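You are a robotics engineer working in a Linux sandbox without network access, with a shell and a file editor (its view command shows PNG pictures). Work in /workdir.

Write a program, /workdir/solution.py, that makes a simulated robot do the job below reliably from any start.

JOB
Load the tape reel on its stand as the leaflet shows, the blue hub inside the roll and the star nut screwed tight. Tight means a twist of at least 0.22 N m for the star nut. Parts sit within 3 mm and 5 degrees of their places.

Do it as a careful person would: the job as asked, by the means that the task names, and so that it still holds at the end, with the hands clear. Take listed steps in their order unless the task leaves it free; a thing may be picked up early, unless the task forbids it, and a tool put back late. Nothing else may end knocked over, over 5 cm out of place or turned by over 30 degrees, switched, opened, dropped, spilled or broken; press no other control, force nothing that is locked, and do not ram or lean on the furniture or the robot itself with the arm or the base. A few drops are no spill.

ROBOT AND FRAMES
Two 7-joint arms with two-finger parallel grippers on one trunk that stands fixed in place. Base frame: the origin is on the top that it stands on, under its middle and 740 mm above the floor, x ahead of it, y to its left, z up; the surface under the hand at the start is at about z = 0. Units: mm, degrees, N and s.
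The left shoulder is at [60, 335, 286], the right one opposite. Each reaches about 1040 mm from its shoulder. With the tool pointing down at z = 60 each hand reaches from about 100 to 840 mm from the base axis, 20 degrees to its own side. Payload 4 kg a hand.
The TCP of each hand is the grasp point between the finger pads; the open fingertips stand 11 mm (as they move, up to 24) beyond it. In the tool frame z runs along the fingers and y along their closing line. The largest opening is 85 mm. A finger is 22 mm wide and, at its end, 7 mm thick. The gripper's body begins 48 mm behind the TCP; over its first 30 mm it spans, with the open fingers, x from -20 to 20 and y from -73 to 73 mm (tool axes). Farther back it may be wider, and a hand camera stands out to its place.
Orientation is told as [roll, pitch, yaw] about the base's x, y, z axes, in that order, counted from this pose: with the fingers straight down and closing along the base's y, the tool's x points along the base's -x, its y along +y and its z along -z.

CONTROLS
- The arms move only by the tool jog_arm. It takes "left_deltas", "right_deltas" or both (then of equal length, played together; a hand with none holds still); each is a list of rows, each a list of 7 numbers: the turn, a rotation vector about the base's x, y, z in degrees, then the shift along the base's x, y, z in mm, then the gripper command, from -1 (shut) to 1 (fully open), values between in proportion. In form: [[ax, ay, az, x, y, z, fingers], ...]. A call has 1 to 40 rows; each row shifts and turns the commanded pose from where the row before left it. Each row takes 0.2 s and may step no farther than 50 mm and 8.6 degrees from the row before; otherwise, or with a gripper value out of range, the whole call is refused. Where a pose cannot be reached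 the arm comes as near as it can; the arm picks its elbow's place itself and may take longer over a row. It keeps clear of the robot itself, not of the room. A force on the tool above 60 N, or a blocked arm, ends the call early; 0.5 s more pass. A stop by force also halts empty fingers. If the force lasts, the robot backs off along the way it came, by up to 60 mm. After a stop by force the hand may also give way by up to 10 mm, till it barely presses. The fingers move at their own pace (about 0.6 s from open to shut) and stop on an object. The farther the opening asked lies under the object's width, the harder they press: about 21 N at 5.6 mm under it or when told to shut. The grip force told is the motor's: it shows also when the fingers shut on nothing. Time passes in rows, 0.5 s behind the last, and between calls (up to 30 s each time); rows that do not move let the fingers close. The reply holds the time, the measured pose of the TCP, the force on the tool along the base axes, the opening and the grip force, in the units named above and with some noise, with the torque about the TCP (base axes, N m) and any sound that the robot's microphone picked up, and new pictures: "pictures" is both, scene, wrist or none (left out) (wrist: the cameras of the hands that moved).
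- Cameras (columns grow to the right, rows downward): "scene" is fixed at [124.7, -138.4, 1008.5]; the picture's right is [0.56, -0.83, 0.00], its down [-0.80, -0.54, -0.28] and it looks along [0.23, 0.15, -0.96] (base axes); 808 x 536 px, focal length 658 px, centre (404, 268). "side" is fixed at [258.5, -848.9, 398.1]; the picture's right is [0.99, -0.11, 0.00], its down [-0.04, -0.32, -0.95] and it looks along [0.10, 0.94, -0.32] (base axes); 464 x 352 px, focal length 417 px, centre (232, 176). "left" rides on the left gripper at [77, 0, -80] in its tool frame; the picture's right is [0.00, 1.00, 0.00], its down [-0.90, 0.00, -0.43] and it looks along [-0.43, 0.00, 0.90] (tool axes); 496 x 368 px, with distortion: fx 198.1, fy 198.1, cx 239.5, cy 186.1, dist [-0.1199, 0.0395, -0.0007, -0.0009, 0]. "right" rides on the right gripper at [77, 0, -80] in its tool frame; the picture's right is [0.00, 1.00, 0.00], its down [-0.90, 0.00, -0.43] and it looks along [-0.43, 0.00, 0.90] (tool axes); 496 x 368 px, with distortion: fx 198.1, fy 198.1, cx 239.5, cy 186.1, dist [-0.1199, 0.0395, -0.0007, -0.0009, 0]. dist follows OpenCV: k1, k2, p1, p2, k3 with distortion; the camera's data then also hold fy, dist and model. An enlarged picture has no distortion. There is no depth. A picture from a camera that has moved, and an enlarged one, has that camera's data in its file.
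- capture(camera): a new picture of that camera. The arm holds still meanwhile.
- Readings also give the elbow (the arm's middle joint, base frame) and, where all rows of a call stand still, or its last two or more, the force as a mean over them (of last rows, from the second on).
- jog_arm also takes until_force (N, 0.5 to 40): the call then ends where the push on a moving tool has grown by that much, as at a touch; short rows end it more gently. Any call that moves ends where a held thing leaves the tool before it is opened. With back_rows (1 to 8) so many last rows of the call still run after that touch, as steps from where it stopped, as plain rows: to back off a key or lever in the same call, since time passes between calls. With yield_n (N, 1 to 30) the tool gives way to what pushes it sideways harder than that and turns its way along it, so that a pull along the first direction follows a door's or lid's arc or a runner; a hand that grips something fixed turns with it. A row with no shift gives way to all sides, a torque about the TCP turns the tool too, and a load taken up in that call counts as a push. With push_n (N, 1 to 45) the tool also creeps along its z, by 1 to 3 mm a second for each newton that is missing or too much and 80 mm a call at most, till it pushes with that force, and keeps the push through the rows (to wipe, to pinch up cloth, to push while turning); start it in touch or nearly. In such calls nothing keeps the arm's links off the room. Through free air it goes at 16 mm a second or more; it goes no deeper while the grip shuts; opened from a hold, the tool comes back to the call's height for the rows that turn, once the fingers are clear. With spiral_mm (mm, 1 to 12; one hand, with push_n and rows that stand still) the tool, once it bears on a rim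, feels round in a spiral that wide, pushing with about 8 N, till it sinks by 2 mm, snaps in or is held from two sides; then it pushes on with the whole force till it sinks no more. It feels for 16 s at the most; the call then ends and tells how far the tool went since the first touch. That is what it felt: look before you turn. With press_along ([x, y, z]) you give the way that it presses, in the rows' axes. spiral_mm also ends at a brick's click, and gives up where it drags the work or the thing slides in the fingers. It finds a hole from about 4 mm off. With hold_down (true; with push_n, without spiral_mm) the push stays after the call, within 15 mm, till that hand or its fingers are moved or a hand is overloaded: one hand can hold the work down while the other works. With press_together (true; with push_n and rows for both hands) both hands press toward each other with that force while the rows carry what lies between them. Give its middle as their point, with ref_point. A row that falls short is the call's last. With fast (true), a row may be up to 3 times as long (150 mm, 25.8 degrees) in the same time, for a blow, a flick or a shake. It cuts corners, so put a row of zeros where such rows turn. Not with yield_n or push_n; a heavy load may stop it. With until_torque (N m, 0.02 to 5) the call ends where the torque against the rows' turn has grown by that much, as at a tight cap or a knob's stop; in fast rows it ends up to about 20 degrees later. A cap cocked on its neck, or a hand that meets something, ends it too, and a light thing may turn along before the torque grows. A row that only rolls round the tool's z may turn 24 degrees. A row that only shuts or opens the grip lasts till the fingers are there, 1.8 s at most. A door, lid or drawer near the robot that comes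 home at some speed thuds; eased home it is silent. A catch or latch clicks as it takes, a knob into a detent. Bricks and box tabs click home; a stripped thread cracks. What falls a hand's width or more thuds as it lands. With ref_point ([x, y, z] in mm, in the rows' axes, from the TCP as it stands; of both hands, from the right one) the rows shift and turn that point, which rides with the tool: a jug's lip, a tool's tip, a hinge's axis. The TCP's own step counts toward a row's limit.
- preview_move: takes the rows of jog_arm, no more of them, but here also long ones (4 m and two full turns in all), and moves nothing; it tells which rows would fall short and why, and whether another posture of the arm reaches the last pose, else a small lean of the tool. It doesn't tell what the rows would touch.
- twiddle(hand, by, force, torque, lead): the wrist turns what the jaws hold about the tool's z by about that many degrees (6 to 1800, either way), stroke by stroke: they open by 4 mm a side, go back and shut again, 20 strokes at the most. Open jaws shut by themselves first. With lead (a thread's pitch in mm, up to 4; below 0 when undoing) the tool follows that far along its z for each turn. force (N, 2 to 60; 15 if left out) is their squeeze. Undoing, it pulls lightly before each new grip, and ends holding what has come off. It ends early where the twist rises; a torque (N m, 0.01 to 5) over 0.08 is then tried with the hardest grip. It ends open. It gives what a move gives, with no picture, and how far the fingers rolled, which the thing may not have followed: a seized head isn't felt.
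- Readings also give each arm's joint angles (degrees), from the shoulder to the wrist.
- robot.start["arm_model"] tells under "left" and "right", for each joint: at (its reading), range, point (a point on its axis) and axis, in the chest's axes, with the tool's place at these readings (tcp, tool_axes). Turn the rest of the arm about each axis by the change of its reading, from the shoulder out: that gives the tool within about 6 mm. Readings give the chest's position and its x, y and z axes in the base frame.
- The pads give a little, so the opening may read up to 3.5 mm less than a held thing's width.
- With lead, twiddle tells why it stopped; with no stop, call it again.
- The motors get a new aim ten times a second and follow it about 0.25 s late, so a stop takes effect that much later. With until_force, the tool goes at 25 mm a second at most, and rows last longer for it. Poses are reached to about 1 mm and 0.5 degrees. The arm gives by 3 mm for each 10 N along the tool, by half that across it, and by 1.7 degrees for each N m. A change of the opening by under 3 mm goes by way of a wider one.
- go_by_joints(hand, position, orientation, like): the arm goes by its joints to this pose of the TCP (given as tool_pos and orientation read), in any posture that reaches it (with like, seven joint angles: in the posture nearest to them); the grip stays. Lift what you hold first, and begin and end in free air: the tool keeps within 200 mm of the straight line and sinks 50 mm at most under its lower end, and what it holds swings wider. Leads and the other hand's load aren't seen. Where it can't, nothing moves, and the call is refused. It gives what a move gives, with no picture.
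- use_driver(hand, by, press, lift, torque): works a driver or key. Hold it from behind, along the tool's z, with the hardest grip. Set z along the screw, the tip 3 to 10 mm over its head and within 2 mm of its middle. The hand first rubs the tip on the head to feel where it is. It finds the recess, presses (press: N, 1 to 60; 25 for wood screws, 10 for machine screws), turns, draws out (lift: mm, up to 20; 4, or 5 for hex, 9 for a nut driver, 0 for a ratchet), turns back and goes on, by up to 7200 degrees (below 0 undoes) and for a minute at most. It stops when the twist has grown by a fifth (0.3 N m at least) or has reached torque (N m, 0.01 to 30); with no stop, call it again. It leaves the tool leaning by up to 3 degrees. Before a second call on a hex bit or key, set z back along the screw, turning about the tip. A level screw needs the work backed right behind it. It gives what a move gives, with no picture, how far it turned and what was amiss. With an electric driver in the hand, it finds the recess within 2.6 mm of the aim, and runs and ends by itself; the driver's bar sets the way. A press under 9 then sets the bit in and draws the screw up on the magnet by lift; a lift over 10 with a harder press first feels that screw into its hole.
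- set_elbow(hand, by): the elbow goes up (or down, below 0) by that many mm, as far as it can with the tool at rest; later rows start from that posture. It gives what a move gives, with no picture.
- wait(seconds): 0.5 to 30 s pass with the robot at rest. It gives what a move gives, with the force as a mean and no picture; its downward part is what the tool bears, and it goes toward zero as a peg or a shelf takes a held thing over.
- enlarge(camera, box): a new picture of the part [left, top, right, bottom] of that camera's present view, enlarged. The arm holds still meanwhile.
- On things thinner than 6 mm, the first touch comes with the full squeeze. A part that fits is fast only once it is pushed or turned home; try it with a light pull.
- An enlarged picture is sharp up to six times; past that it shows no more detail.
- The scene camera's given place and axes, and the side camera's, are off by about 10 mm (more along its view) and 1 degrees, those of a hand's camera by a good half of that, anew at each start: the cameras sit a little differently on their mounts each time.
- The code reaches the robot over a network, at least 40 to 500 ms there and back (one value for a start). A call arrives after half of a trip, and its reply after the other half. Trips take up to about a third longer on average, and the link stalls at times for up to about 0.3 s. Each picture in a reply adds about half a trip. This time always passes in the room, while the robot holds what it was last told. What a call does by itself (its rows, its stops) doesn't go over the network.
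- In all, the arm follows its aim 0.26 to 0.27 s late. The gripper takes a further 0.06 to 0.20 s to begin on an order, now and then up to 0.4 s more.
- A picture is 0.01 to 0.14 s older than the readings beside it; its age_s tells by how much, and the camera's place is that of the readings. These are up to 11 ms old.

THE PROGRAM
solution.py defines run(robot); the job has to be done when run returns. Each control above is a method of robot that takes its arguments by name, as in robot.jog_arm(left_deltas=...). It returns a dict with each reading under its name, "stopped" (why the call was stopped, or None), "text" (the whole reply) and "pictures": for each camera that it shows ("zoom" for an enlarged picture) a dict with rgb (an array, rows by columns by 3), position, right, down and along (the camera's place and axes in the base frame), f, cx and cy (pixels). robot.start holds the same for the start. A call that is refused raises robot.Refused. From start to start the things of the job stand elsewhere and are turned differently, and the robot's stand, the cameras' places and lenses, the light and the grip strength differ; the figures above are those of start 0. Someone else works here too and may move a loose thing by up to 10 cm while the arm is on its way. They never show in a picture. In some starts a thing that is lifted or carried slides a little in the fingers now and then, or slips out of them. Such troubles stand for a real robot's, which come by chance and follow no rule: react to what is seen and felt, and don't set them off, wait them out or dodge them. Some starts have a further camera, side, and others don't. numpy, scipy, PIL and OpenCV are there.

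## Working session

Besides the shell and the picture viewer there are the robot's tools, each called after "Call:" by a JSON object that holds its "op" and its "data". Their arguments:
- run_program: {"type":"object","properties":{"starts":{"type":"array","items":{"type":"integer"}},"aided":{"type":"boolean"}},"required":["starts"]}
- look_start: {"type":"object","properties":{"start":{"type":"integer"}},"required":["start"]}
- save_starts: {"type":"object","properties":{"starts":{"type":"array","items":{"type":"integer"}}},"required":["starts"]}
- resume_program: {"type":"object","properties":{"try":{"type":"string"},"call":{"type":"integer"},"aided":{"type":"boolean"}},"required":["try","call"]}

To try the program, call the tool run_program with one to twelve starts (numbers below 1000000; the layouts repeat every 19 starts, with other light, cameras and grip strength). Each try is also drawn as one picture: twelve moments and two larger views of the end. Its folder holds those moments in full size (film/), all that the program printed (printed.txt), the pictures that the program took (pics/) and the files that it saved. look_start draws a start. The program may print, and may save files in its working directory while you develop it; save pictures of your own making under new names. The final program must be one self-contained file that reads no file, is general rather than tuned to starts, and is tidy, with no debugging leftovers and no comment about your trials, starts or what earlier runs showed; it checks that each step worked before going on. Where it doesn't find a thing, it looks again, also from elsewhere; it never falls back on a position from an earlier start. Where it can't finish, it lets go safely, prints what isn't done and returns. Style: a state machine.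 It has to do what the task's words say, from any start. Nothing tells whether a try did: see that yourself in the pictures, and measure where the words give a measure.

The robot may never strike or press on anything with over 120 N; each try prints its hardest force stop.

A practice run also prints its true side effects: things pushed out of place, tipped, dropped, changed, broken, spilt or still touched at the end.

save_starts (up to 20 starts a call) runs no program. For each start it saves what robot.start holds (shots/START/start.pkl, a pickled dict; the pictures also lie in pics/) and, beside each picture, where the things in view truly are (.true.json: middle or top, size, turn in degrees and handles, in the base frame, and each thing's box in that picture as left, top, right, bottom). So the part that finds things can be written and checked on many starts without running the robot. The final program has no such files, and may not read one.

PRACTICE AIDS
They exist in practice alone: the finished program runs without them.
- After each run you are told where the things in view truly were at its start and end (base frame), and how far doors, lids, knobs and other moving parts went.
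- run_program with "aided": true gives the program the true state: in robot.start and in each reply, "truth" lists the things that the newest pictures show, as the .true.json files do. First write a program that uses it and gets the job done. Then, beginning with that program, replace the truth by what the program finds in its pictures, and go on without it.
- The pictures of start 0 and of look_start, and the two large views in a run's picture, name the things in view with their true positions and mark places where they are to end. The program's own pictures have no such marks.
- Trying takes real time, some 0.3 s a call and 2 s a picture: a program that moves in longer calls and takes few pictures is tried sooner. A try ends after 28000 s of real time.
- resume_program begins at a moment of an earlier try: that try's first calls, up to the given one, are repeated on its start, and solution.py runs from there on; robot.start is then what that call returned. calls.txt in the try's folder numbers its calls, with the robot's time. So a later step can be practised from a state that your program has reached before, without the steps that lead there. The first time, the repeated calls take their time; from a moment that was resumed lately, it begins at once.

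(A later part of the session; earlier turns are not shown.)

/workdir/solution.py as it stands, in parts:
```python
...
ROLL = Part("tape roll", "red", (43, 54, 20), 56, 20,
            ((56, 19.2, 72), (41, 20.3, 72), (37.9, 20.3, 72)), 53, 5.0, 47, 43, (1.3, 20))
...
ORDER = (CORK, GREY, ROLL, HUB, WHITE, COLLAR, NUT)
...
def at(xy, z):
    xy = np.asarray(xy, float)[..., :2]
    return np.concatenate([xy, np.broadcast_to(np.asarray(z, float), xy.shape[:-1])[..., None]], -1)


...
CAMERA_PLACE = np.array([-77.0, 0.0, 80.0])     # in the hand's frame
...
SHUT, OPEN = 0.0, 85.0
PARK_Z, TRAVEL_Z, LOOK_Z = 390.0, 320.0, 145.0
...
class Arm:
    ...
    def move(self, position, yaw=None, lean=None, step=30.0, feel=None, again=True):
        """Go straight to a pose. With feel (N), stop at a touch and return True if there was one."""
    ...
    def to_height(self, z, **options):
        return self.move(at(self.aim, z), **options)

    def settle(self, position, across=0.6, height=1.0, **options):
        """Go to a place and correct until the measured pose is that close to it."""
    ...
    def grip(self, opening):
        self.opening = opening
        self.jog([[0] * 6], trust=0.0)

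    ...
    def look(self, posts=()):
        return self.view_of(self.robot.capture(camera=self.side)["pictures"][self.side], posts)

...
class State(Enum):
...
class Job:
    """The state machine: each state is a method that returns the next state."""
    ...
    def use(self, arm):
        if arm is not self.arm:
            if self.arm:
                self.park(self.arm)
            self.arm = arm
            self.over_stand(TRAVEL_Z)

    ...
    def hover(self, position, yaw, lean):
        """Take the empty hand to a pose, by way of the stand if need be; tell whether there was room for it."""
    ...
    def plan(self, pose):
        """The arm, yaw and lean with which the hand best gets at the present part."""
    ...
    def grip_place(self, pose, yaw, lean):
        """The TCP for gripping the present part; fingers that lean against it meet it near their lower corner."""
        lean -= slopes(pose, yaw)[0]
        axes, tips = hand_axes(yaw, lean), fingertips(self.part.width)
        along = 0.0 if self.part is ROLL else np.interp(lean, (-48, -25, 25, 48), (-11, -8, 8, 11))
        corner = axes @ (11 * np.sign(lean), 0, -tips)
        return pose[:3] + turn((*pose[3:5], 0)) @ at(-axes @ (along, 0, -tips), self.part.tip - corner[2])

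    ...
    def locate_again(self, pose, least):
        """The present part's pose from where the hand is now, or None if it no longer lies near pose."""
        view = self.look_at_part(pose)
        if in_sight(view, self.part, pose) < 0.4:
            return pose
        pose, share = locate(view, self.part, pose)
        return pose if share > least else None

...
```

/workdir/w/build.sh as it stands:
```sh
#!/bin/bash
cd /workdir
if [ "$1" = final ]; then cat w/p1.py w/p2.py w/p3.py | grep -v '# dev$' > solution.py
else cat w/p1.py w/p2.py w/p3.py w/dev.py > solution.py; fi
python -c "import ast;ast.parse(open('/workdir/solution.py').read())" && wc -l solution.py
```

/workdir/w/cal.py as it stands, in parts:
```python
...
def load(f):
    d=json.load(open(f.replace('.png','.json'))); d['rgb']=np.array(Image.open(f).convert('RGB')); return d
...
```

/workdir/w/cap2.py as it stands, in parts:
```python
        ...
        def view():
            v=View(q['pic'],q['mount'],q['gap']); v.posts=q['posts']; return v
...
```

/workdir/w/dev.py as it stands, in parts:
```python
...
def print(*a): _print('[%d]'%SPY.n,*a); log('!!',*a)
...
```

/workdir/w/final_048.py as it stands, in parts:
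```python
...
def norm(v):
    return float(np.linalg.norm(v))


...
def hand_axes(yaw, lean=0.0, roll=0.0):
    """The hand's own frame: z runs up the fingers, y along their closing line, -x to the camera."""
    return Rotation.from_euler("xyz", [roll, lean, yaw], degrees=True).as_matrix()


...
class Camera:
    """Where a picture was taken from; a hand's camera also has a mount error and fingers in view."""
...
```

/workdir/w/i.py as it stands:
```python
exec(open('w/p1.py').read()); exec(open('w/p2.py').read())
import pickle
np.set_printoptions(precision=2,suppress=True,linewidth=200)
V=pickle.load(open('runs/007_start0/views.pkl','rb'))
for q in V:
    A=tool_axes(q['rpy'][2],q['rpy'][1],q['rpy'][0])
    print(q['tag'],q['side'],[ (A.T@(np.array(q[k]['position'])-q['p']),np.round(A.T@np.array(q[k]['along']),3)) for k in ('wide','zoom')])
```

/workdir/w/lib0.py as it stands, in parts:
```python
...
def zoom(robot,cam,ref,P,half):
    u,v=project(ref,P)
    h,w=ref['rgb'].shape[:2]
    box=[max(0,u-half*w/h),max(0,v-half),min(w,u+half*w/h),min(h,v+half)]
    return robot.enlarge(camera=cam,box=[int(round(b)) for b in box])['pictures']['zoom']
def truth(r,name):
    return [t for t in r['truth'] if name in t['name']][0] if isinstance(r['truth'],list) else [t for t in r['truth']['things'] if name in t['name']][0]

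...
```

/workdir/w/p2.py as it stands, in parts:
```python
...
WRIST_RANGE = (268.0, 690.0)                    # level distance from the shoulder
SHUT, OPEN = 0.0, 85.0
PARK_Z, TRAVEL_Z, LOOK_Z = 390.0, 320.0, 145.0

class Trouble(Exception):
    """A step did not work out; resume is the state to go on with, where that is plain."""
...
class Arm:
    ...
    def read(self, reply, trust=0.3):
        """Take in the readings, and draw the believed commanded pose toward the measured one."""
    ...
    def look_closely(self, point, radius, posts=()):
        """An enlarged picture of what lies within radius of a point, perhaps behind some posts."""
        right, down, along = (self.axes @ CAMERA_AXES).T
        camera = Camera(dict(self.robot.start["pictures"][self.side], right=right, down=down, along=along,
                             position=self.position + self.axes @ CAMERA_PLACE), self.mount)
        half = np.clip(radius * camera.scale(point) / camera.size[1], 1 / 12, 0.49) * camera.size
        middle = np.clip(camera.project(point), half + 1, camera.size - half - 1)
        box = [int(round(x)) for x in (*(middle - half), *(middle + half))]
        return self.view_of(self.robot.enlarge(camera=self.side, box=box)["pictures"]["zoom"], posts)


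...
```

View /workdir/runs/048_start145/film.png

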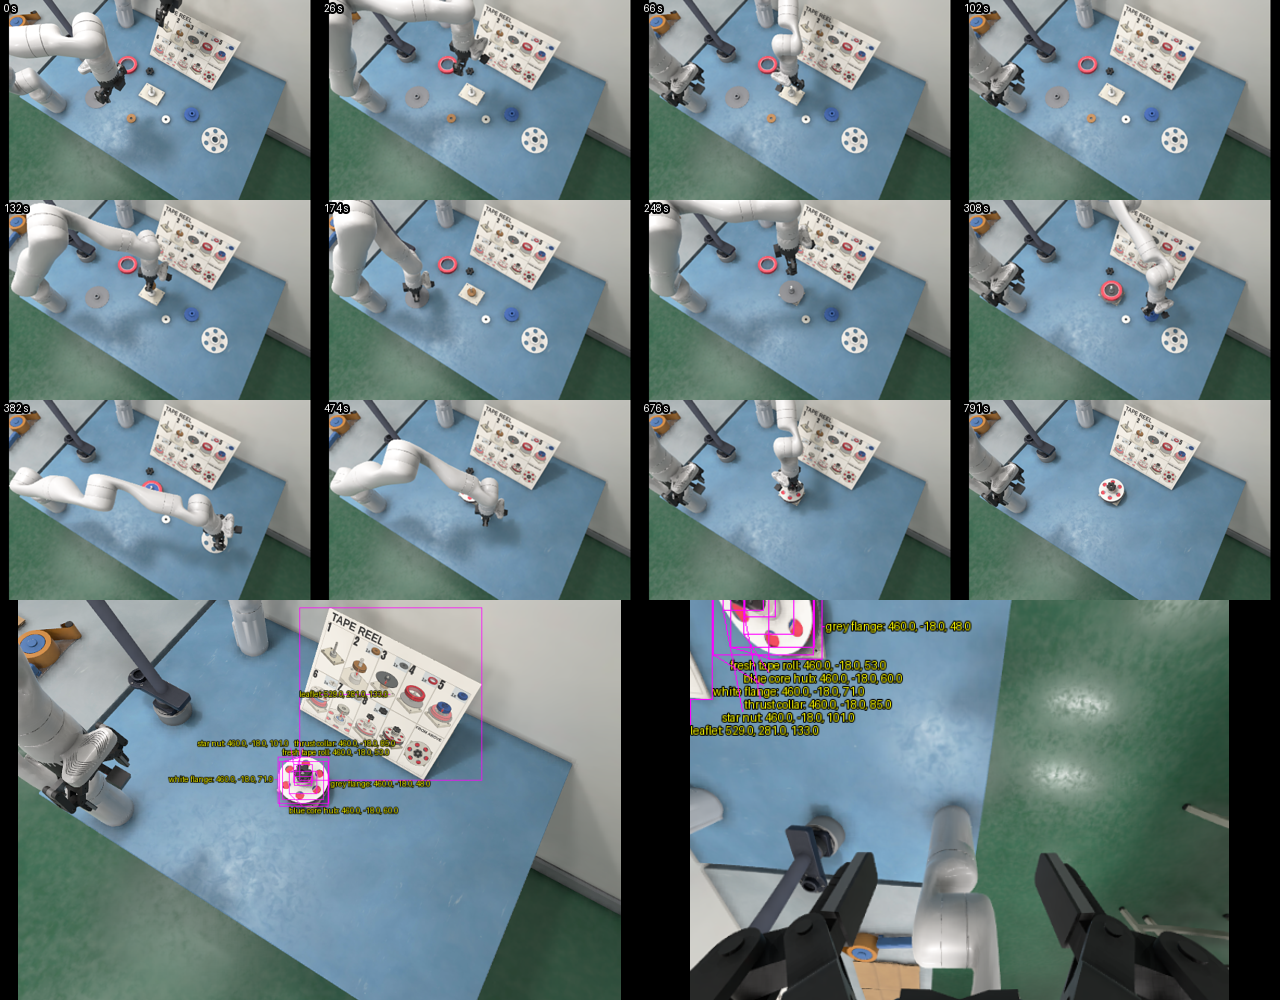

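Call:
{"op": "run_program", "data": {"starts": [156,157,158,159,160,161,162], "aided": false}}

```text
start 156: the program ran to its end; ended at 622 s after 287 calls; force stops 0; side effects: none; picture: runs/049_start156/film.png
truly, at the start (base frame, mm): cork brake ring middle [276.0, 242.0, 5.0], turned 146.0 degrees; grey flange middle [361.0, 388.0, 8.0], turned -94.0 degrees; fresh tape roll middle [410.0, 229.0, 10.0], turned -91.0 degrees; blue core hub middle [186.0, 89.0, 17.0], turned -152.0 degrees; white flange middle [574.0, -203.0, 8.0], turned 132.0 degrees; thrust collar middle [445.0, -48.0, 6.0], turned 104.0 degrees; star nut middle [414.0, 62.0, 11.0], turned -19.0 degrees; leaflet middle [632.0, 155.0, 133.0], turned -81.0 degrees
truly, at the end (base frame, mm): cork brake ring middle [332.0, 90.0, 35.0], turned 145.0 degrees; grey flange middle [332.0, 90.0, 48.0], turned -94.0 degrees; fresh tape roll middle [332.0, 90.0, 53.0], turned -91.0 degrees; blue core hub middle [332.0, 90.0, 60.0], turned -152.0 degrees; white flange middle [332.0, 91.0, 71.0], turned 132.0 degrees; thrust collar middle [332.0, 90.0, 85.0], turned 104.0 degrees; star nut middle [332.0, 90.0, 101.0], turned 76.0 degrees
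The reel is loaded and the star nut is tight.

start 157: the program ran to its end; ended at 763 s after 313 calls; force stops 0; side effects: none; picture: runs/049_start157/film.png
truly, at the start (base frame, mm): cork brake ring middle [421.0, 99.0, 5.0], turned -20.0 degrees; grey flange middle [241.0, -217.0, 8.0], turned 22.0 degrees; fresh tape roll middle [312.0, 98.0, 10.0], turned -174.0 degrees; blue core hub middle [529.0, -209.0, 17.0], turned 30.0 degrees; white flange middle [756.0, 171.0, 8.0], turned 175.0 degrees; thrust collar middle [568.0, -48.0, 6.0], turned -49.0 degrees; star nut middle [596.0, 49.0, 11.0], turned -105.0 degrees; leaflet middle [408.0, 313.0, 133.0], turned -5.0 degrees
truly, at the end (base frame, mm): cork brake ring middle [460.0, -18.0, 35.0], turned -20.0 degrees; grey flange middle [460.0, -18.0, 48.0], turned 22.0 degrees; fresh tape roll middle [460.0, -18.0, 53.0], turned -175.0 degrees; blue core hub middle [460.0, -18.0, 60.0], turned 30.0 degrees; white flange middle [460.0, -18.0, 71.0], turned 175.0 degrees; thrust collar middle [460.0, -18.0, 85.0], turned -37.0 degrees; star nut middle [460.0, -18.0, 101.0], turned -60.0 degrees; leaflet middle [408.0, 313.0, 133.0], turned -5.0 degrees
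grasp: the thrust collar is no longer where it was
The reel is loaded and the star nut is tight.

start 158: the program ran to its end; ended at 702 s after 345 calls; force stops 0; side effects: none; picture: runs/049_start158/film.png
truly, at the start (base frame, mm): cork brake ring middle [434.0, -139.0, 5.0], turned 36.0 degrees; grey flange middle [191.0, -7.0, 8.0], turned -40.0 degrees; fresh tape roll middle [426.0, 118.0, 10.0], turned -179.0 degrees; blue core hub middle [680.0, -102.0, 17.0], turned -106.0 degrees; white flange middle [732.0, 70.0, 8.0], turned -104.0 degrees; thrust collar middle [560.0, 83.0, 6.0], turned 33.0 degrees; star nut middle [517.0, -150.0, 11.0], turned 145.0 degrees; leaflet middle [435.0, 317.0, 133.0], turned -4.0 degrees
truly, at the end (base frame, mm): cork brake ring middle [460.0, -19.0, 35.0], turned 31.0 degrees; grey flange middle [460.0, -18.0, 48.0], turned -40.0 degrees; fresh tape roll middle [460.0, -18.0, 53.0], turned -179.0 degrees; blue core hub middle [460.0, -18.0, 60.0], turned -106.0 degrees; white flange middle [461.0, -18.0, 71.0], turned -104.0 degrees; thrust collar middle [460.0, -18.0, 85.0], turned 46.0 degrees; star nut middle [460.0, -18.0, 101.0], turned 142.0 degrees; leaflet middle [435.0, 317.0, 133.0], turned -4.0 degrees
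grasp: the thrust collar is no longer where it was
carry: the left arm was stopped: stopped in row 6 (left hand): the held thing left the tool; the commanded pose is now the measured one
The reel is loaded and the star nut is tight.

start 159: the program ran to its end; ended at 812 s after 368 calls; force stops 0; side effects: none; picture: runs/049_start159/film.png
truly, at the start (base frame, mm): cork brake ring middle [465.0, 214.0, 5.0], turned -2.0 degrees; grey flange middle [420.0, 380.0, 8.0], turned 26.0 degrees; fresh tape roll middle [447.0, -7.0, 10.0], turned 81.0 degrees; blue core hub middle [230.0, 192.0, 17.0], turned -118.0 degrees; white flange middle [307.0, -226.0, 8.0], turned 16.0 degrees; thrust collar middle [196.0, -33.0, 6.0], turned -146.0 degrees; star nut middle [211.0, 76.0, 11.0], turned -17.0 degrees; leaflet middle [654.0, 117.0, 133.0], turned -89.0 degrees
truly, at the end (base frame, mm): cork brake ring middle [332.0, 90.0, 35.0], turned -1.0 degrees; grey flange middle [332.0, 90.0, 48.0], turned 26.0 degrees; fresh tape roll middle [332.0, 90.0, 53.0], turned 81.0 degrees; blue core hub middle [332.0, 90.0, 60.0], turned -118.0 degrees; white flange middle [332.0, 91.0, 71.0], turned 15.0 degrees; thrust collar middle [332.0, 90.0, 85.0], turned -148.0 degrees; star nut middle [332.0, 90.0, 101.0], turned -102.0 degrees
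grasp: the grey flange is no longer where it was
carry: the left arm was stopped: stopped in row 7 (left hand): the held thing left the tool; the commanded pose is now the measured one
carry: the left arm was stopped: stopped in row 7 (left hand): the held thing left the tool; the commanded pose is now the measured one
carry: the right arm was stopped: stopped in row 6 (right hand): the held thing left the tool; the commanded pose is now the measured one
The reel is loaded and the star nut is tight.

start 160: the program ran to its end; ended at 711 s after 338 calls; force stops 0; side effects: none; picture: runs/049_start160/film.png
truly, at the start (base frame, mm): cork brake ring middle [440.0, 92.0, 5.0], turned 147.0 degrees; grey flange middle [446.0, 424.0, 8.0], turned 107.0 degrees; fresh tape roll middle [217.0, 242.0, 10.0], turned 35.0 degrees; blue core hub middle [156.0, 92.0, 17.0], turned -10.0 degrees; white flange middle [477.0, -276.0, 8.0], turned 40.0 degrees; thrust collar middle [153.0, 0.0, 6.0], turned 147.0 degrees; star nut middle [371.0, 211.0, 11.0], turned -102.0 degrees; leaflet middle [660.0, 61.0, 133.0], turned -93.0 degrees
truly, at the end (base frame, mm): cork brake ring middle [332.0, 90.0, 35.0], turned 149.0 degrees; grey flange middle [332.0, 90.0, 48.0], turned 107.0 degrees; fresh tape roll middle [332.0, 90.0, 53.0], turned 35.0 degrees; blue core hub middle [332.0, 90.0, 60.0], turned -4.0 degrees; white flange middle [332.0, 89.0, 71.0], turned 40.0 degrees; thrust collar middle [332.0, 90.0, 85.0], turned 147.0 degrees; star nut middle [332.0, 90.0, 101.0], turned 157.0 degrees
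grasp: the blue hub is no longer where it was
carry: the left arm was stopped: stopped in row 7 (left hand): the held thing left the tool; the commanded pose is now the measured one
The reel is loaded and the star nut is tight.

start 161: the program ran to its end; ended at 668 s after 311 calls; force stops 0; side effects: none; picture: runs/049_start161/film.png
truly, at the start (base frame, mm): cork brake ring middle [185.0, 222.0, 5.0], turned 135.0 degrees; grey flange middle [271.0, 467.0, 8.0], turned -60.0 degrees; fresh tape roll middle [384.0, 297.0, 10.0], turned 94.0 degrees; blue core hub middle [400.0, 160.0, 17.0], turned -138.0 degrees; white flange middle [324.0, -286.0, 8.0], turned 34.0 degrees; thrust collar middle [377.0, -62.0, 6.0], turned -134.0 degrees; star nut middle [285.0, -12.0, 11.0], turned 147.0 degrees; leaflet middle [580.0, 67.0, 133.0], turned -89.0 degrees
truly, at the end (base frame, mm): cork brake ring middle [282.0, 140.0, 35.0], turned 135.0 degrees; grey flange middle [282.0, 140.0, 48.0], turned -60.0 degrees; fresh tape roll middle [282.0, 140.0, 53.0], turned 94.0 degrees; blue core hub middle [282.0, 140.0, 60.0], turned -138.0 degrees; white flange middle [282.0, 141.0, 71.0], turned 33.0 degrees; thrust collar middle [282.0, 140.0, 85.0], turned -135.0 degrees; star nut middle [282.0, 140.0, 101.0], turned 143.0 degrees
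The reel is loaded and the star nut is tight.

start 162: the program ran to its end; ended at 638 s after 291 calls; force stops 0; side effects: none; picture: runs/049_start162/film.png
truly, at the start (base frame, mm): cork brake ring middle [511.0, -98.0, 5.0], turned 98.0 degrees; grey flange middle [713.0, 148.0, 8.0], turned -120.0 degrees; fresh tape roll middle [695.0, -48.0, 10.0], turned 180.0 degrees; blue core hub middle [551.0, 127.0, 17.0], turned 129.0 degrees; white flange middle [241.0, -60.0, 8.0], turned 21.0 degrees; thrust collar middle [398.0, 127.0, 6.0], turned 141.0 degrees; star nut middle [392.0, -25.0, 11.0], turned -24.0 degrees; leaflet middle [500.0, -320.0, 133.0], turned -177.0 degrees
truly, at the end (base frame, mm): cork brake ring middle [540.0, 18.0, 35.0], turned 97.0 degrees; grey flange middle [540.0, 18.0, 48.0], turned -120.0 degrees; fresh tape roll middle [690.0, -47.0, 10.0], turned 180.0 degrees; blue core hub middle [551.0, 127.0, 17.0], turned 129.0 degrees; white flange middle [241.0, -60.0, 8.0], turned 21.0 degrees; thrust collar middle [398.0, 127.0, 6.0], turned 141.0 degrees; star nut middle [392.0, -25.0, 11.0], turned -24.0 degrees; leaflet middle [500.0, -320.0, 133.0], turned -177.0 degrees
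thread: the tape roll isn't seen in the fingers
thread: the tape roll isn't seen in the fingers
thread: the tape roll isn't seen in the fingers
thread: the tape roll isn't seen in the fingers
thread: the tape roll isn't seen in the fingers
thread: the tape roll isn't seen in the fingers
thread: the tape roll isn't seen in the fingers
Not done: tape roll, blue hub, white flange, thrust collar, star nut
```

```bash
cd /workdir && mkdir -p w/s162 && cp -r runs/049_start162/pics w/s162/ && ls w/s162/pics | grep png | tr '\n' ' ' | sed 's/.png//g'; python - <<'EOF'
import cv2,numpy as np,glob,json
fs=[f for f in sorted(glob.glob('w/s162/pics/*zoom.png')) if 108<=int(f.split('/')[-1][:3])][:9]
ims=[]
for f in fs:
    im=cv2.resize(cv2.imread(f),(380,282)); j=json.load(open(f[:-3]+'json'))
    cv2.putText(im,f.split('/')[-1][:-4]+' '+str([round(x) for x in j['position']]),(5,18),0,.5,(0,255,255),1); ims.append(im)
cv2.imwrite('w/m162.png',np.vstack([np.hstack(ims[i:i+3]) for i in range(0,9,3)]))
EOF
sed -n '/^def pose_axes/,/^def match_outline/p' w/p1.py
```

```text
000_left 000_right 000_scene 000_side 007_scene 008_left 009_right 013_zoom 016_zoom 018_zoom 021_zoom 023_zoom 034_zoom 036_zoom 039_zoom 041_zoom 044_zoom 049_left 050_zoom 055_zoom 061_zoom 064_zoom 075_zoom 086_zoom 088_left 089_zoom 094_zoom 100_zoom 103_zoom 117_zoom 125_right 126_zoom 130_zoom 136_zoom 139_zoom 151_right 152_zoom 155_right 158_right 159_zoom 163_zoom 168_zoom 172_zoom 183_right 184_zoom 188_right 190_right 191_zoom 195_zoom 201_zoom 204_zoom 215_right 216_zoom 220_right 222_right 223_zoom 227_zoom 232_zoom 236_zoom 247_right 248_zoom 251_right 253_right 254_zoom 259_zoom 264_zoom 267_zoom 278_right 280_right 281_zoom 285_zoom 291_zoom 294_zoom 305_right 306_zoom 309_right 311_right 312_zoom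 316_zoom 323_zoom 326_zoom def pose_axes(pose):
    pose = np.asarray(pose)
    return turn(pose[..., 3:6] * (1, 1, 0)) @ turn(pose[..., 3:6] * (0, 0, 1))


def placed(points, pose):
    """Points of a part at one pose, or at each of several."""
    return points @ np.swapaxes(pose_axes(pose), -1, -2) + np.asarray(pose)[..., None, :3]


def contrast(view, part, poses, width, stride=1):
    """How much of the part's outline has a change of tint across it, for each of the poses."""
    points, normals = (rows[::stride] for rows in outline(part, poses[len(poses) // 2], view.position))
    outer, inner = (view.sample(view.project(placed(points + side * normals, poses))) for side in (width, -width))
    seen = view.shows(placed(points, poses))
    change = np.minimum(np.linalg.norm(outer - inner, axis=-1) / 0.25, 1)
    return np.sum(change * seen, 1) / np.maximum(seen.sum(1), 0.6 * len(points))


def find_edges(view, points, normals, reach):
    """The nearest strong edge within reach (mm) across each point: its pixel, normal and validity."""
    pixels = view.project(points)
    along = view.project(points + 0.1 * np.cross((0, 0, 1), normals)) - pixels
    along /= np.linalg.norm(along, axis=1, keepdims=True) + 1e-9
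    across = along[:, ::-1] * (1, -1)
    span = max(reach * view.scale(points.mean(0)), 2.0)
    steps = np.linspace(-span - 1, span + 1, 2 * int(2 * span + 2) + 1)
    line = pixels[:, None] + steps[None, :, None] * across[:, None]
    profile = sum(view.sample(line + side * along[:, None]) for side in (-1.5, 0, 1.5)) / 3
    strength = np.linalg.norm(profile[:, 2:] - profile[:, :-2], axis=2)
    left, mid, right = strength[:, :-2], strength[:, 1:-1], strength[:, 2:]
    peaks = np.minimum(mid, 0.12) * (mid >= left) * (mid > right) * np.exp(-0.5 * (steps[2:-2] / span) ** 2)
    rows, best = np.arange(len(points)), peaks.argmax(1)
    a, b, c = left[rows, best], mid[rows, best], right[rows, best]
    shift = steps[best + 2] + (steps[1] - steps[0]) * np.clip(0.5 * (a - c) / (a - 2 * b + c - 1e-9), -1, 1)
    return pixels + shift[:, None] * across, across, peaks[rows, best] > 0.015


def fit_outline(view, part, pose, slack, reaches=(2.5, 1.5, 1.2)):
    """Move a part's outline onto the picture's edges.

    slack tells how far each number of the pose may stray (0: not at all).
    Returns the pose and the share of the outline that lies on an edge.
    """
    start, pose, slack = np.array(pose, float), np.array(pose, float), np.array(slack, float)
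    free = slack > 0
    share = 0.0
    for reach in reaches:
        local, normals = outline(part, pose, view.position)
        points = placed(local, pose)
        scale = view.scale(points.mean(0))
        seen = view.shows(points)
        pixels, across, found = find_edges(view, points, normals @ pose_axes(pose).T, reach)
        use = seen & found
        if use.sum() < 15:
            return start, 0.0

        def misfit(values):
            pose[free] = values
            gaps = np.sum((view.project(placed(local[use], pose)) - pixels[use]) * across[use], 1)
            return np.r_[gaps / scale, 0.3 * (values - start[free]) / slack[free]]

        result = least_squares(misfit, pose[free], loss="cauchy", f_scale=max(reach / 4, 0.5 / scale), max_nfev=15)
        gaps = misfit(result.x)[:use.sum()]
        share = np.sum(np.abs(gaps) < max(0.65, 0.8 / scale)) / max(seen.sum(), 0.6 * len(seen))
    return pose, float(share)


def match_outline(view, part, pose, changes, slack):
```

View /workdir/w/m162.png

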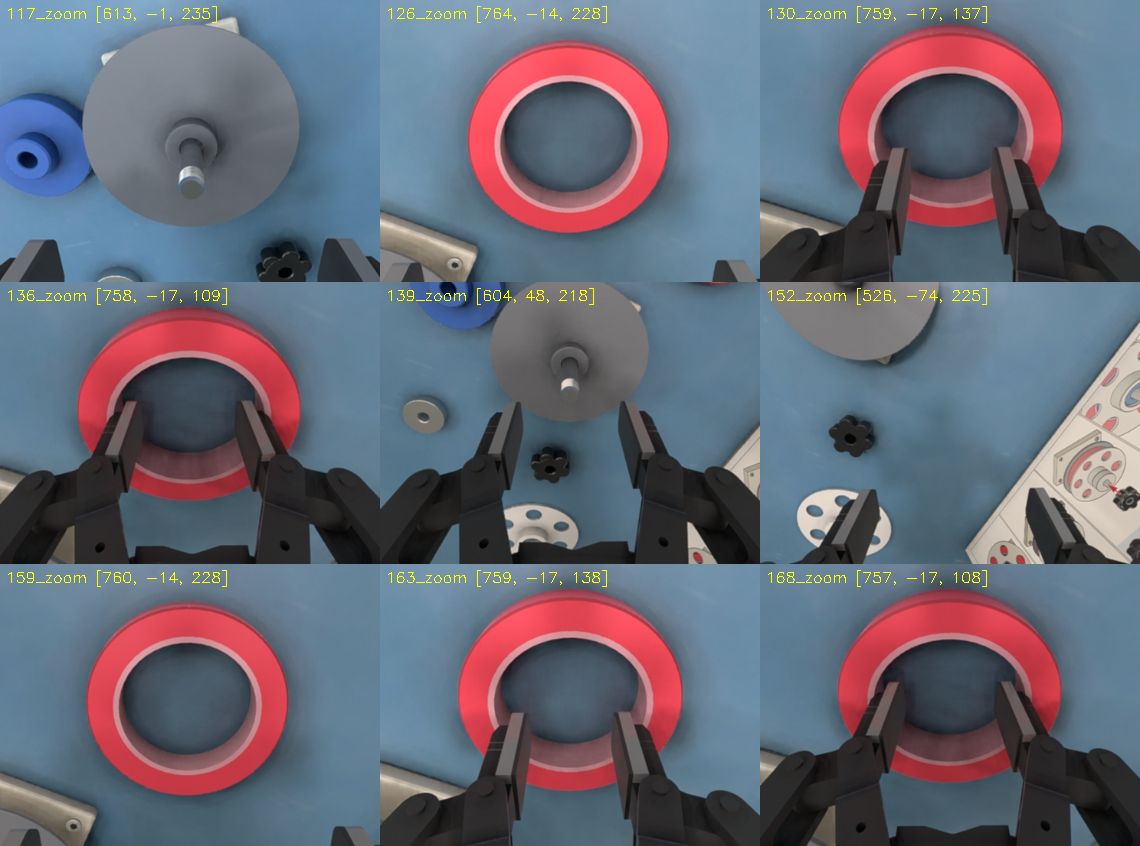

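```bash
cd /workdir && cat > w/x_roll.py <<'EOF'

# experiment: the inside grip on the roll with several openings
_survey=Job.survey
def survey(s):
    st=_survey(s); s.table.loaded=list(ORDER[:2]); return st
Job.survey=survey
WIDTHS=[53,55,57,60,66,85]
def grasp(s):
    part=s.part; arm,yaw,lean=s.plan(s.pose); s.use(arm); arm.opening=36
    place=s.grip_place(s.pose,yaw,lean); s.hover(at(place,LOOK_Z),yaw,lean)
    arm.grip(53); free=arm.gap; arm.grip(SHUT); f0=arm.reply[arm.side+'_grip_force']; arm.grip(36)
    pose=s.pose; out=[]
    for w in WIDTHS:
        place=s.grip_place(pose,yaw,lean); arm.move(place+(0,0,30),yaw,lean,step=8)
        pose=s.locate_again(pose,.5)
        if pose is None: break
        place=s.grip_place(pose,yaw,lean); arm.move(place+(0,0,3),step=4,feel=4); arm.settle(place,.8,.8,step=1.5,feel=4)
        arm.grip(w); g,f=arm.gap,arm.reply[arm.side+'_grip_force']; z=arm.position[2]
        arm.to_height(arm.aim[2]+12); arm.move(arm.aim+(0,0,0),yaw+15); arm.move(arm.aim,yaw); arm.look()
        out.append('%d: gap %.1f/%.1f F %.1f/%.1f sank %.0f'%(w,g,arm.gap,f,arm.reply[arm.side+'_grip_force'],arm.position[2]-z-(truth(ROLL)[0][0][2]-10)))
        arm.move(place,step=2,feel=4); arm.grip(36)
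    print(arm.side,'free gap',free,'shut F',f0,'|',' | '.join(out)); arm.to_height(LOOK_Z); return State.DONE
Job.grasp=grasp
EOF
bash w/build.sh && cat w/x_roll.py >> solution.py; for d in runs/047_start*; do awk '/== GRASP tape/{f=1} f&&/\] grip /{print $NF; exit}' $d/log.txt; done | tr '\n' ' '
```

```text
1631 solution.py
53.2 52.7 52.0 53.4 53.3 52.9 52.7 52.6 
```

Call:
{"op": "run_program", "data": {"starts": [162,137,135], "aided": true}}

```text
start 162: the program ran to its end; ended at 252 s after 120 calls; force stops 0; side effects: none; picture: runs/050_start162/film.png
truly, at the start (base frame, mm): cork brake ring middle [511.0, -98.0, 5.0], turned 98.0 degrees; grey flange middle [713.0, 148.0, 8.0], turned -120.0 degrees; fresh tape roll middle [695.0, -48.0, 10.0], turned 180.0 degrees; blue core hub middle [551.0, 127.0, 17.0], turned 129.0 degrees; white flange middle [241.0, -60.0, 8.0], turned 21.0 degrees; thrust collar middle [398.0, 127.0, 6.0], turned 141.0 degrees; star nut middle [392.0, -25.0, 11.0], turned -24.0 degrees; leaflet middle [500.0, -320.0, 133.0], turned -177.0 degrees
truly, at the end (base frame, mm): cork brake ring middle [511.0, -98.0, 5.0], turned 98.0 degrees; grey flange middle [713.0, 148.0, 8.0], turned -120.0 degrees; fresh tape roll middle [682.0, -32.0, 10.0], turned -180.0 degrees; blue core hub middle [551.0, 127.0, 17.0], turned 129.0 degrees; white flange middle [241.0, -60.0, 8.0], turned 21.0 degrees; thrust collar middle [398.0, 127.0, 6.0], turned 141.0 degrees; star nut middle [392.0, -25.0, 11.0], turned -24.0 degrees; leaflet middle [500.0, -320.0, 133.0], turned -177.0 degrees
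[119] right free gap 53.6 shut F 26.2 | 53: gap 52.2/53.0 F 0.1/0.1 sank 12 | 55: gap 54.5/54.5 F 0.0/0.1 sank 12 | 57: gap 57.3/57.1 F 0.0/0.1 sank 12 | 60: gap 58.2/60.5 F 0.1/0.1 sank 12 | 66: gap 67.1/67.0 F 0.0/0.0 sank 0 | 85: gap 84.7/84.7 F 0.4/0.1 sank 11
[120] Not done: tape roll, blue hub, white flange, thrust collar, star nut

start 137: the program ran to its end; ended at 173 s after 108 calls; force stops 0; side effects: none; picture: runs/050_start137/film.png
truly, at the start (base frame, mm): cork brake ring middle [276.0, 242.0, 5.0], turned 146.0 degrees; grey flange middle [361.0, 387.0, 8.0], turned -94.0 degrees; fresh tape roll middle [410.0, 228.0, 10.0], turned -91.0 degrees; blue core hub middle [186.0, 89.0, 17.0], turned -152.0 degrees; white flange middle [574.0, -203.0, 8.0], turned 132.0 degrees; thrust collar middle [445.0, -49.0, 6.0], turned 104.0 degrees; star nut middle [414.0, 62.0, 11.0], turned -19.0 degrees; leaflet middle [632.0, 155.0, 133.0], turned -81.0 degrees
truly, at the end (base frame, mm): cork brake ring middle [276.0, 242.0, 5.0], turned 146.0 degrees; grey flange middle [361.0, 387.0, 8.0], turned -94.0 degrees; fresh tape roll middle [405.0, 214.0, 10.0], turned -87.0 degrees; blue core hub middle [186.0, 89.0, 17.0], turned -152.0 degrees; white flange middle [574.0, -203.0, 8.0], turned 132.0 degrees; thrust collar middle [445.0, -49.0, 6.0], turned 104.0 degrees; star nut middle [414.0, 62.0, 11.0], turned -19.0 degrees; leaflet middle [632.0, 155.0, 133.0], turned -81.0 degrees
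[107] left free gap 53.8 shut F 34.2 | 53: gap 52.2/52.2 F 0.1/0.0 sank 0 | 55: gap 55.3/55.3 F 0.0/0.0 sank 0 | 57: gap 57.1/57.1 F 0.0/0.0 sank -1 | 60: gap 60.6/60.6 F 0.0/0.0 sank -1 | 66: gap 67.7/65.8 F 0.1/0.0 sank 12
[108] Not done: tape roll, blue hub, white flange, thrust collar, star nut

start 135: the program ran to its end; ended at 135 s after 59 calls; force stops 0; side effects: none; picture: runs/050_start135/film.png
truly, at the start (base frame, mm): cork brake ring middle [311.0, -79.0, 5.0], turned -166.0 degrees; grey flange middle [165.0, -100.0, 8.0], turned 161.0 degrees; fresh tape roll middle [234.0, 86.0, 10.0], turned 157.0 degrees; blue core hub middle [694.0, 107.0, 17.0], turned 117.0 degrees; white flange middle [813.0, -134.0, 8.0], turned 177.0 degrees; thrust collar middle [634.0, -31.0, 6.0], turned -51.0 degrees; star nut middle [410.0, 76.0, 11.0], turned 49.0 degrees; leaflet middle [455.0, 311.0, 133.0], turned 5.0 degrees
truly, at the end (base frame, mm): cork brake ring middle [311.0, -79.0, 5.0], turned -166.0 degrees; grey flange middle [165.0, -100.0, 8.0], turned 161.0 degrees; fresh tape roll middle [275.0, 24.0, 10.0], turned 161.0 degrees; blue core hub middle [694.0, 107.0, 17.0], turned 117.0 degrees; white flange middle [813.0, -134.0, 8.0], turned 177.0 degrees; thrust collar middle [634.0, -31.0, 6.0], turned -51.0 degrees; star nut middle [410.0, 76.0, 11.0], turned 49.0 degrees; leaflet middle [455.0, 311.0, 133.0], turned 5.0 degrees
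[58] left free gap 53.5 shut F 17.7 | 
[59] Not done: tape roll, blue hub, white flange, thrust collar, star nut
```

```bash
cd /workdir && cp w/final_048.py solution.py
```

```text
(no output)
```

```bash
cd /workdir && for s in 162 137; do grep -v "room\|lead\|places\|elbow\|->" runs/050_start$s/log.txt | head -14 | cut -c1-190; echo; done; sed -n '/def calibrate_camera/,/def leads/p' w/p3.py | tail -22
```

```text
[0 0s] == SURVEY cork ring
[19 52s] calibrated right [ -1.92  -6.48 -20.42  -0.18   0.32  -0.07] [539.41  18.2    0.62] 0.17 [-0.56  0.13 -5.29] -2.75
[34 91s] calibrated left [-0.07 -3.34 11.42  0.41  0.25  0.09] [539.09  18.34   0.18] 0.17 [-1.01  0.1   0.59] 0.08
[34 91s] == FIND tape roll
[34 91s] plan [0.8, 'left', 105.0, 0.0]
[40 109s] plan [7.0, 'right', 205.0, 2.0]
[47 126s] found [694.71 -47.33   0.     0.     0.     0.  ] 1.0 [([695.0, -48.0, 10.0], 180.0, 0)] [1.0]
[47 126s] == GRASP tape roll
[47 126s] plan [4.0, 'right', 205.0, 2.0]
[53 138s] again [694.36 -47.69   0.     0.     0.     0.  ] 1.0 [([695.0, -48.0, 10.0], 180.0, 0)]
[62 154s] stop stopped in row 6 (right hand): touch [693.74 -47.77  29.21] [-0.8  0.2  0.8] [-0.02  0.   -0.05] 53.0
[65 157s] again [693.5 -47.6   0.    0.    0.    0. ] 1.0 [([694.0, -48.0, 10.0], 180.0, 0)]
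[73 172s] stop stopped in row 6 (right hand): touch [693.14 -47.57  28.91] [-0.5 -0.1  0.5] [-0.02  0.02 -0.01] 54.5
[76 175s] again [692.57 -47.81   0.     0.     0.     0.  ] 1.0 [([693.0, -48.0, 10.0], 179.0, 0)]

[0 0s] == SURVEY cork ring
[19 41s] calibrated right [-5.97  0.05 -2.42 -0.24  0.19  0.07] [331.64  90.79  90.09] 0.09 [-0.44  0.67  0.19] 0.02
[35 74s] calibrated left [ 3.05 -4.23  0.98  0.58 -0.39 -0.05] [331.79  90.92  90.11] 0.09 [-0.47  0.87  0.48] 0.02
[35 74s] == FIND tape roll
[35 74s] plan [16.0, 'left', 155.0, -8.0]
[41 89s] plan [0.1, 'left', 165.0, 0.0]
[44 92s] found [409.54 229.34   0.     0.     0.     0.  ] 1.0 [([410.0, 228.0, 10.0], -91.0, 0)] [1.0]
[44 92s] == GRASP tape roll
[44 92s] plan [0.0, 'left', 165.0, 0.0]
[50 101s] again [409.36 229.18   0.     0.     0.     0.  ] 1.0 [([410.0, 228.0, 10.0], -91.0, 0)]
[62 116s] again [408.56 229.5    0.     0.     0.     0.  ] 1.0 [([409.0, 229.0, 10.0], -91.0, 0)]
[73 129s] again [408.09 229.44   0.     0.     0.     0.  ] 1.0 [([409.0, 228.0, 10.0], -91.0, 0)]
[84 143s] again [409.73 229.74   0.     0.     0.     0.  ] 1.0 [([410.0, 229.0, 10.0], -91.0, 0)]
[96 157s] again [410.17 229.53   0.     0.     0.     0.  ] 1.0 [([410.0, 229.0, 10.0], -90.0, 0)]

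        arm.move(at(stand, LOOK_Z + 30), middle + 45)
        mount, fitted, misfit = calibrate(views, stand)
        if misfit > 0.4:
            raise Trouble(f"the {arm.side} camera doesn't make out the stand's screws")
        effects = np.vstack([np.c_[np.eye(3), -view.hand[:, 0]] for view in views])
        *bias, arm.overhang = np.linalg.lstsq(effects, gaps, rcond=None)[0]
        log("calibrated", arm.side, mount, fitted, round(misfit, 2), np.array(bias), round(arm.overhang, 2))  # dev
        arm.mount, arm.spindle, self.table.stand = mount, fitted[:2], fitted
        arm.bias, arm.aim, arm.position = arm.bias + bias, arm.aim + bias, arm.position + bias

    def lookouts(self):
        """Pictures of the whole table: from over the stand, from the parked hands and the fixed camera."""
        first = self.arm or self.arms[0]
        for arm in (first, self.other(first)):
            for swing in (0, -100, 100):
                self.use(arm)
                self.over_stand(TRAVEL_Z, arm.heading(self.table.stand) + 180 + swing)
                yield arm.look()
            if arm is first:
                yield from self.overview()

    def leads(self):
```

```bash
cd /workdir && python - <<'EOF'
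import glob,re,numpy as np
rows={}
for f in sorted(glob.glob('runs/*/log.txt')):
    for l in open(f):
        m=re.search(r'calibrated (\w+) \[([^\]]*)\] \[[^\]]*\] (\S+) \[([^\]]*)\] (\S+)',l)
        if m: rows[(f.split('start')[1].split('/')[0],m[1])]=[*map(float,m[4].split()),float(m[5]),float(m[2].split()[2])]
a=np.array(list(rows.values())); print(len(a),'arms; sd',a.std(0).round(2))
for k,v in sorted(rows.items(),key=lambda kv:-abs(kv[1][3]))[:12]: print(k,v,'rest z %.2f'%(v[2]-v[3]*.902/.432))
r=a[:,2]-a[:,3]*.902/.432; print('rest z: min %.2f max %.2f sd %.2f'%(r.min(),r.max(),r.std()), 'raw z: min %.2f max %.2f'%(a[:,2].min(),a[:,2].max()))
EOF
grep -n "overhang\|gaps" w/p2.py w/p3.py | cut -c1-170; ls shots | wc -l
```

```text
w/p2.py:34:        self.overhang = 0.0             # how much farther out from the fingers the camera is said to sit
w/p2.py:192:        view.tcp, view.posts = view.tcp + self.overhang * view.hand[:, 0], posts
w/p2.py:329:        gaps = [clearance(points, post) for post in self.posts(but) + [(xy, 55, 300) for xy in self.ROBOT_FEET]]
w/p2.py:330:        gaps.append(self.tall_gap(points) - 15)
w/p2.py:331:        return float(np.sum(np.clip(20 - np.array(gaps), 0, 40) ** 3) / 250)
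w/p3.py:359:        views, gaps = [], []
w/p3.py:363:            gaps.extend(views[-1].tcp - arm.position)
w/p3.py:374:        *bias, arm.overhang = np.linalg.lstsq(effects, gaps, rcond=None)[0]
w/p3.py:375:        log("calibrated", arm.side, mount, fitted, round(misfit, 2), np.array(bias), round(arm.overhang, 2))  # dev
19Traceback (most recent call last):
  File "<stdin>", line 6, in <module>
ValueError: could not convert string to float: '[0.18'
```

```bash
cd /workdir && python - <<'EOF'
import glob,re,numpy as np,json,pickle,sys
rows={}
for f in sorted(glob.glob('runs/*/log.txt')):
    for l in open(f):
        m=re.search(r'calibrated (\w+) \[([^\]]*)\] \[[^\]]*\] (\S+) \[([^\]]*)\] (-?[\d.]+)$',l.strip())
        if m: rows[(f.split('start')[1].split('/')[0],m[1])]=[*map(float,m[4].split()),float(m[5]),float(m[2].split()[2])]
a=np.array(list(rows.values())); print(len(a),'arms; sd',a.std(0).round(2))
for k,v in sorted(rows.items(),key=lambda kv:-abs(kv[1][2]))[:8]: print(k,v)
print('overhang',np.histogram(a[:,3],bins=np.arange(-5,6))[0],'bias z',np.histogram(a[:,2],bins=np.arange(-7,8))[0])
for k,v in sorted(rows.items(),key=lambda kv:-abs(kv[1][3]))[:8]: print(k,v)
EOF
```

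```text
80 arms; sd [0.55 0.55 0.66 0.42 6.39]
('162', 'right') [-0.56, 0.13, -5.29, -2.75, -20.42]
('16', 'right') [0.54, -0.15, -0.92, -0.57, -15.15]
('84', 'left') [0.72, 0.66, 0.62, 0.16, -0.76]
('6', 'left') [0.77, 0.6, 0.61, 0.1, 7.2]
('85', 'left') [-0.85, 0.68, 0.6, 0.07, -1.4]
('162', 'left') [-1.01, 0.1, 0.59, 0.08, 11.42]
('85', 'right') [-0.77, 0.53, 0.58, 0.06, 0.89]
('78', 'left') [0.46, -0.95, 0.57, 0.03, 4.28]
overhang [ 0  0  1  0 11 66  2  0  0  0] bias z [ 0  1  0  0  0  0  4 75  0  0  0  0  0  0]
('162', 'right') [-0.56, 0.13, -5.29, -2.75, -20.42]
('74', 'right') [1.1, 0.1, -0.25, 1.81, -3.47]
('41', 'left') [-0.55, 0.47, -0.47, 1.6, 4.73]
('16', 'right') [0.54, -0.15, -0.92, -0.57, -15.15]
('2', 'left') [0.2, 0.98, 0.32, 0.26, -1.21]
('14', 'left') [-0.75, -0.26, 0.26, 0.22, -1.11]
('121', 'left') [0.62, -0.51, 0.33, 0.21, 2.75]
('97', 'left') [0.19, -0.96, 0.45, 0.18, -2.88]
```

Call:
{"op": "save_starts", "data": {"starts": [162,74,41,900,901,902,903,904,905,906,907,908,909,910,911,912,913,914,915,916]}}

```text
shots/162: start.pkl, pics/000_scene.true.json, pics/000_right.true.json, pics/000_left.true.json, pics/000_side.true.json
shots/74: start.pkl, pics/000_scene.true.json, pics/000_right.true.json, pics/000_left.true.json, pics/000_side.true.json
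shots/41: start.pkl, pics/000_scene.true.json, pics/000_right.true.json, pics/000_left.true.json, pics/000_side.true.json
shots/900: start.pkl, pics/000_scene.true.json, pics/000_right.true.json, pics/000_left.true.json, pics/000_side.true.json
shots/901: start.pkl, pics/000_scene.true.json, pics/000_right.true.json, pics/000_left.true.json, pics/000_side.true.json
shots/902: start.pkl, pics/000_scene.true.json, pics/000_right.true.json, pics/000_left.true.json, pics/000_side.true.json
shots/903: start.pkl, pics/000_scene.true.json, pics/000_right.true.json, pics/000_left.true.json, pics/000_side.true.json
shots/904: start.pkl, pics/000_scene.true.json, pics/000_right.true.json, pics/000_left.true.json, pics/000_side.true.json
shots/905: start.pkl, pics/000_scene.true.json, pics/000_right.true.json, pics/000_left.true.json, pics/000_side.true.json
shots/906: start.pkl, pics/000_scene.true.json, pics/000_right.true.json, pics/000_left.true.json, pics/000_side.true.json
shots/907: start.pkl, pics/000_scene.true.json, pics/000_right.true.json, pics/000_left.true.json, pics/000_side.true.json
shots/908: start.pkl, pics/000_scene.true.json, pics/000_right.true.json, pics/000_left.true.json, pics/000_side.true.json
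shots/909: start.pkl, pics/000_scene.true.json, pics/000_right.true.json, pics/000_left.true.json, pics/000_side.true.json
shots/910: start.pkl, pics/000_scene.true.json, pics/000_right.true.json, pics/000_left.true.json, pics/000_side.true.json
shots/911: start.pkl, pics/000_scene.true.json, pics/000_right.true.json, pics/000_left.true.json, pics/000_side.true.json
shots/912: start.pkl, pics/000_scene.true.json, pics/000_right.true.json, pics/000_left.true.json, pics/000_side.true.json
shots/913: start.pkl, pics/000_scene.true.json, pics/000_right.true.json, pics/000_left.true.json, pics/000_side.true.json
shots/914: start.pkl, pics/000_scene.true.json, pics/000_right.true.json, pics/000_left.true.json, pics/000_side.true.json
shots/915: start.pkl, pics/000_scene.true.json, pics/000_right.true.json, pics/000_left.true.json, pics/000_side.true.json
shots/916: start.pkl, pics/000_scene.true.json, pics/000_right.true.json, pics/000_left.true.json, pics/000_side.true.json
```

```bash
cd /workdir && cat > w/camplace.py <<'EOF'
import glob,pickle,sys,numpy as np,importlib.util
sp=importlib.util.spec_from_file_location('s','/workdir/w/final_048.py'); S=importlib.util.module_from_spec(sp); sys.modules['s']=S; sp.loader.exec_module(S)
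np.set_printoptions(precision=2,suppress=True,linewidth=200)
rows={}
for f in glob.glob('/workdir/shots/*/start.pkl'):
    s=pickle.load(open(f,'rb'))
    for side in ('left','right'):
        r,p,y=s[side+'_orientation']; H=S.hand_axes(y,p,r); c=S.Camera(s['pictures'][side])
        rows[f.split('/')[-2],side]=np.r_[(c.given[0]-s[side+'_tool_pos'])@H-S.CAMERA_PLACE,S.Rotation.from_matrix(H.T@c.hand).as_rotvec(degrees=True),c.f]
a=np.array(list(rows.values())); print(len(a),'sd',a.std(0),'max',np.abs(a).max(0),'f min',a[:,6].min())
for k,v in sorted(rows.items(),key=lambda kv:-np.linalg.norm(kv[1][:3]))[:9]: print(k,v)
EOF
python w/camplace.py
```

```text
78 sd [0.73 0.58 0.8  0.05 0.06 0.06 0.  ] max [  2.3    1.3    5.4    0.13   0.23   0.12 198.1 ] f min 198.1
('162', 'right') [  2.3   -0.2   -5.4    0.11   0.01   0.01 198.1 ]
('910', 'right') [  2.3    0.    -2.8   -0.02   0.01  -0.05 198.1 ]
('41', 'left') [ -2.06   0.64  -0.06  -0.07   0.14  -0.01 198.1 ]
('16', 'right') [  1.5   -0.4   -1.1   -0.07   0.17   0.07 198.1 ]
('908', 'left') [ -0.4    1.3    1.    -0.01   0.09  -0.1  198.1 ]
('910', 'left') [  1.44  -0.1    0.73  -0.09   0.08  -0.05 198.1 ]
('913', 'right') [ -1.4   -0.7   -0.2    0.07   0.21  -0.02 198.1 ]
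('912', 'left') [ -0.3   -1.3    0.8   -0.08   0.12   0.08 198.1 ]
('15', 'left') [  0.3    1.2    0.5    0.07   0.09  -0.12 198.1 ]
```

```bash
cd /workdir && for i in 1 2 3; do cp w/p$i.py w/p${i}_g.py; done && python - <<'EOF'
def sub(f,old,new):
    s=open(f).read(); assert s.count(old)==1,(f,old); open(f,'w').write(s.replace(old,new))
sub('w/p2.py',"        self.overhang = 0.0             # how much farther out from the fingers the camera is said to sit\n",
 "        self.offset = np.zeros(3)       # from the camera's usual place on the hand to its given one\n")
sub('w/p2.py',"view.tcp + self.overhang * view.hand[:, 0], posts","view.tcp - view.hand @ self.offset, posts")
sub('w/p2.py',"position=self.position + self.axes @ CAMERA_PLACE), self.mount)","position=self.position + self.axes @ (CAMERA_PLACE + self.offset)), self.mount)")
sub('w/p2.py',"SHUT, OPEN = 0.0, 85.0\n","HEIGHT_ERROR = 0.6                              # the most by which the tool's height is misread\nSHUT, OPEN = 0.0, 85.0\n")
sub('w/p3.py',"""        effects = np.vstack([np.c_[np.eye(3), -view.hand[:, 0]] for view in views])
        *bias, arm.overhang = np.linalg.lstsq(effects, gaps, rcond=None)[0]
""","""        effects = np.vstack([np.c_[np.eye(3, 2), view.hand] for view in views])
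        level_bias, offset = np.split(np.linalg.lstsq(effects, gaps, rcond=None)[0], [2])
        bias = at(level_bias, np.clip(offset[2], -HEIGHT_ERROR, HEIGHT_ERROR))
        arm.offset = offset - (0, 0, bias[2])
""")
sub('w/p3.py',"np.array(bias), round(arm.overhang, 2))","bias, arm.offset)")
s=open('w/x_roll.py').read()
s=s.replace("WIDTHS=[53,55,57,60,66,85]","HEIGHTS=[0,-1.5,1,2,3,4]").replace("for w in WIDTHS:","for dz in HEIGHTS[:]:\n        w=53")
s=s.replace("        place=s.grip_place(pose,yaw,lean); arm.move(place+(0,0,3)","        HEIGHTS.pop(0); place=s.grip_place(pose,yaw,lean)+(0,0,dz); arm.move(place+(0,0,3)")
s=s.replace("if pose is None: break","if pose is None: print(out); raise Trouble('moved')")
s=s.replace("'%d: gap %.1f/%.1f F %.1f/%.1f sank %.0f'%(w,g,arm.gap,f,arm.reply[arm.side+'_grip_force'],","'%+.1f: sank %.0f'%(z-place[2]+dz,")
open('w/x_roll2.py','w').write(s)
EOF
bash w/build.sh && cat w/x_roll2.py >> solution.py
```

```text
1634 solution.py
```

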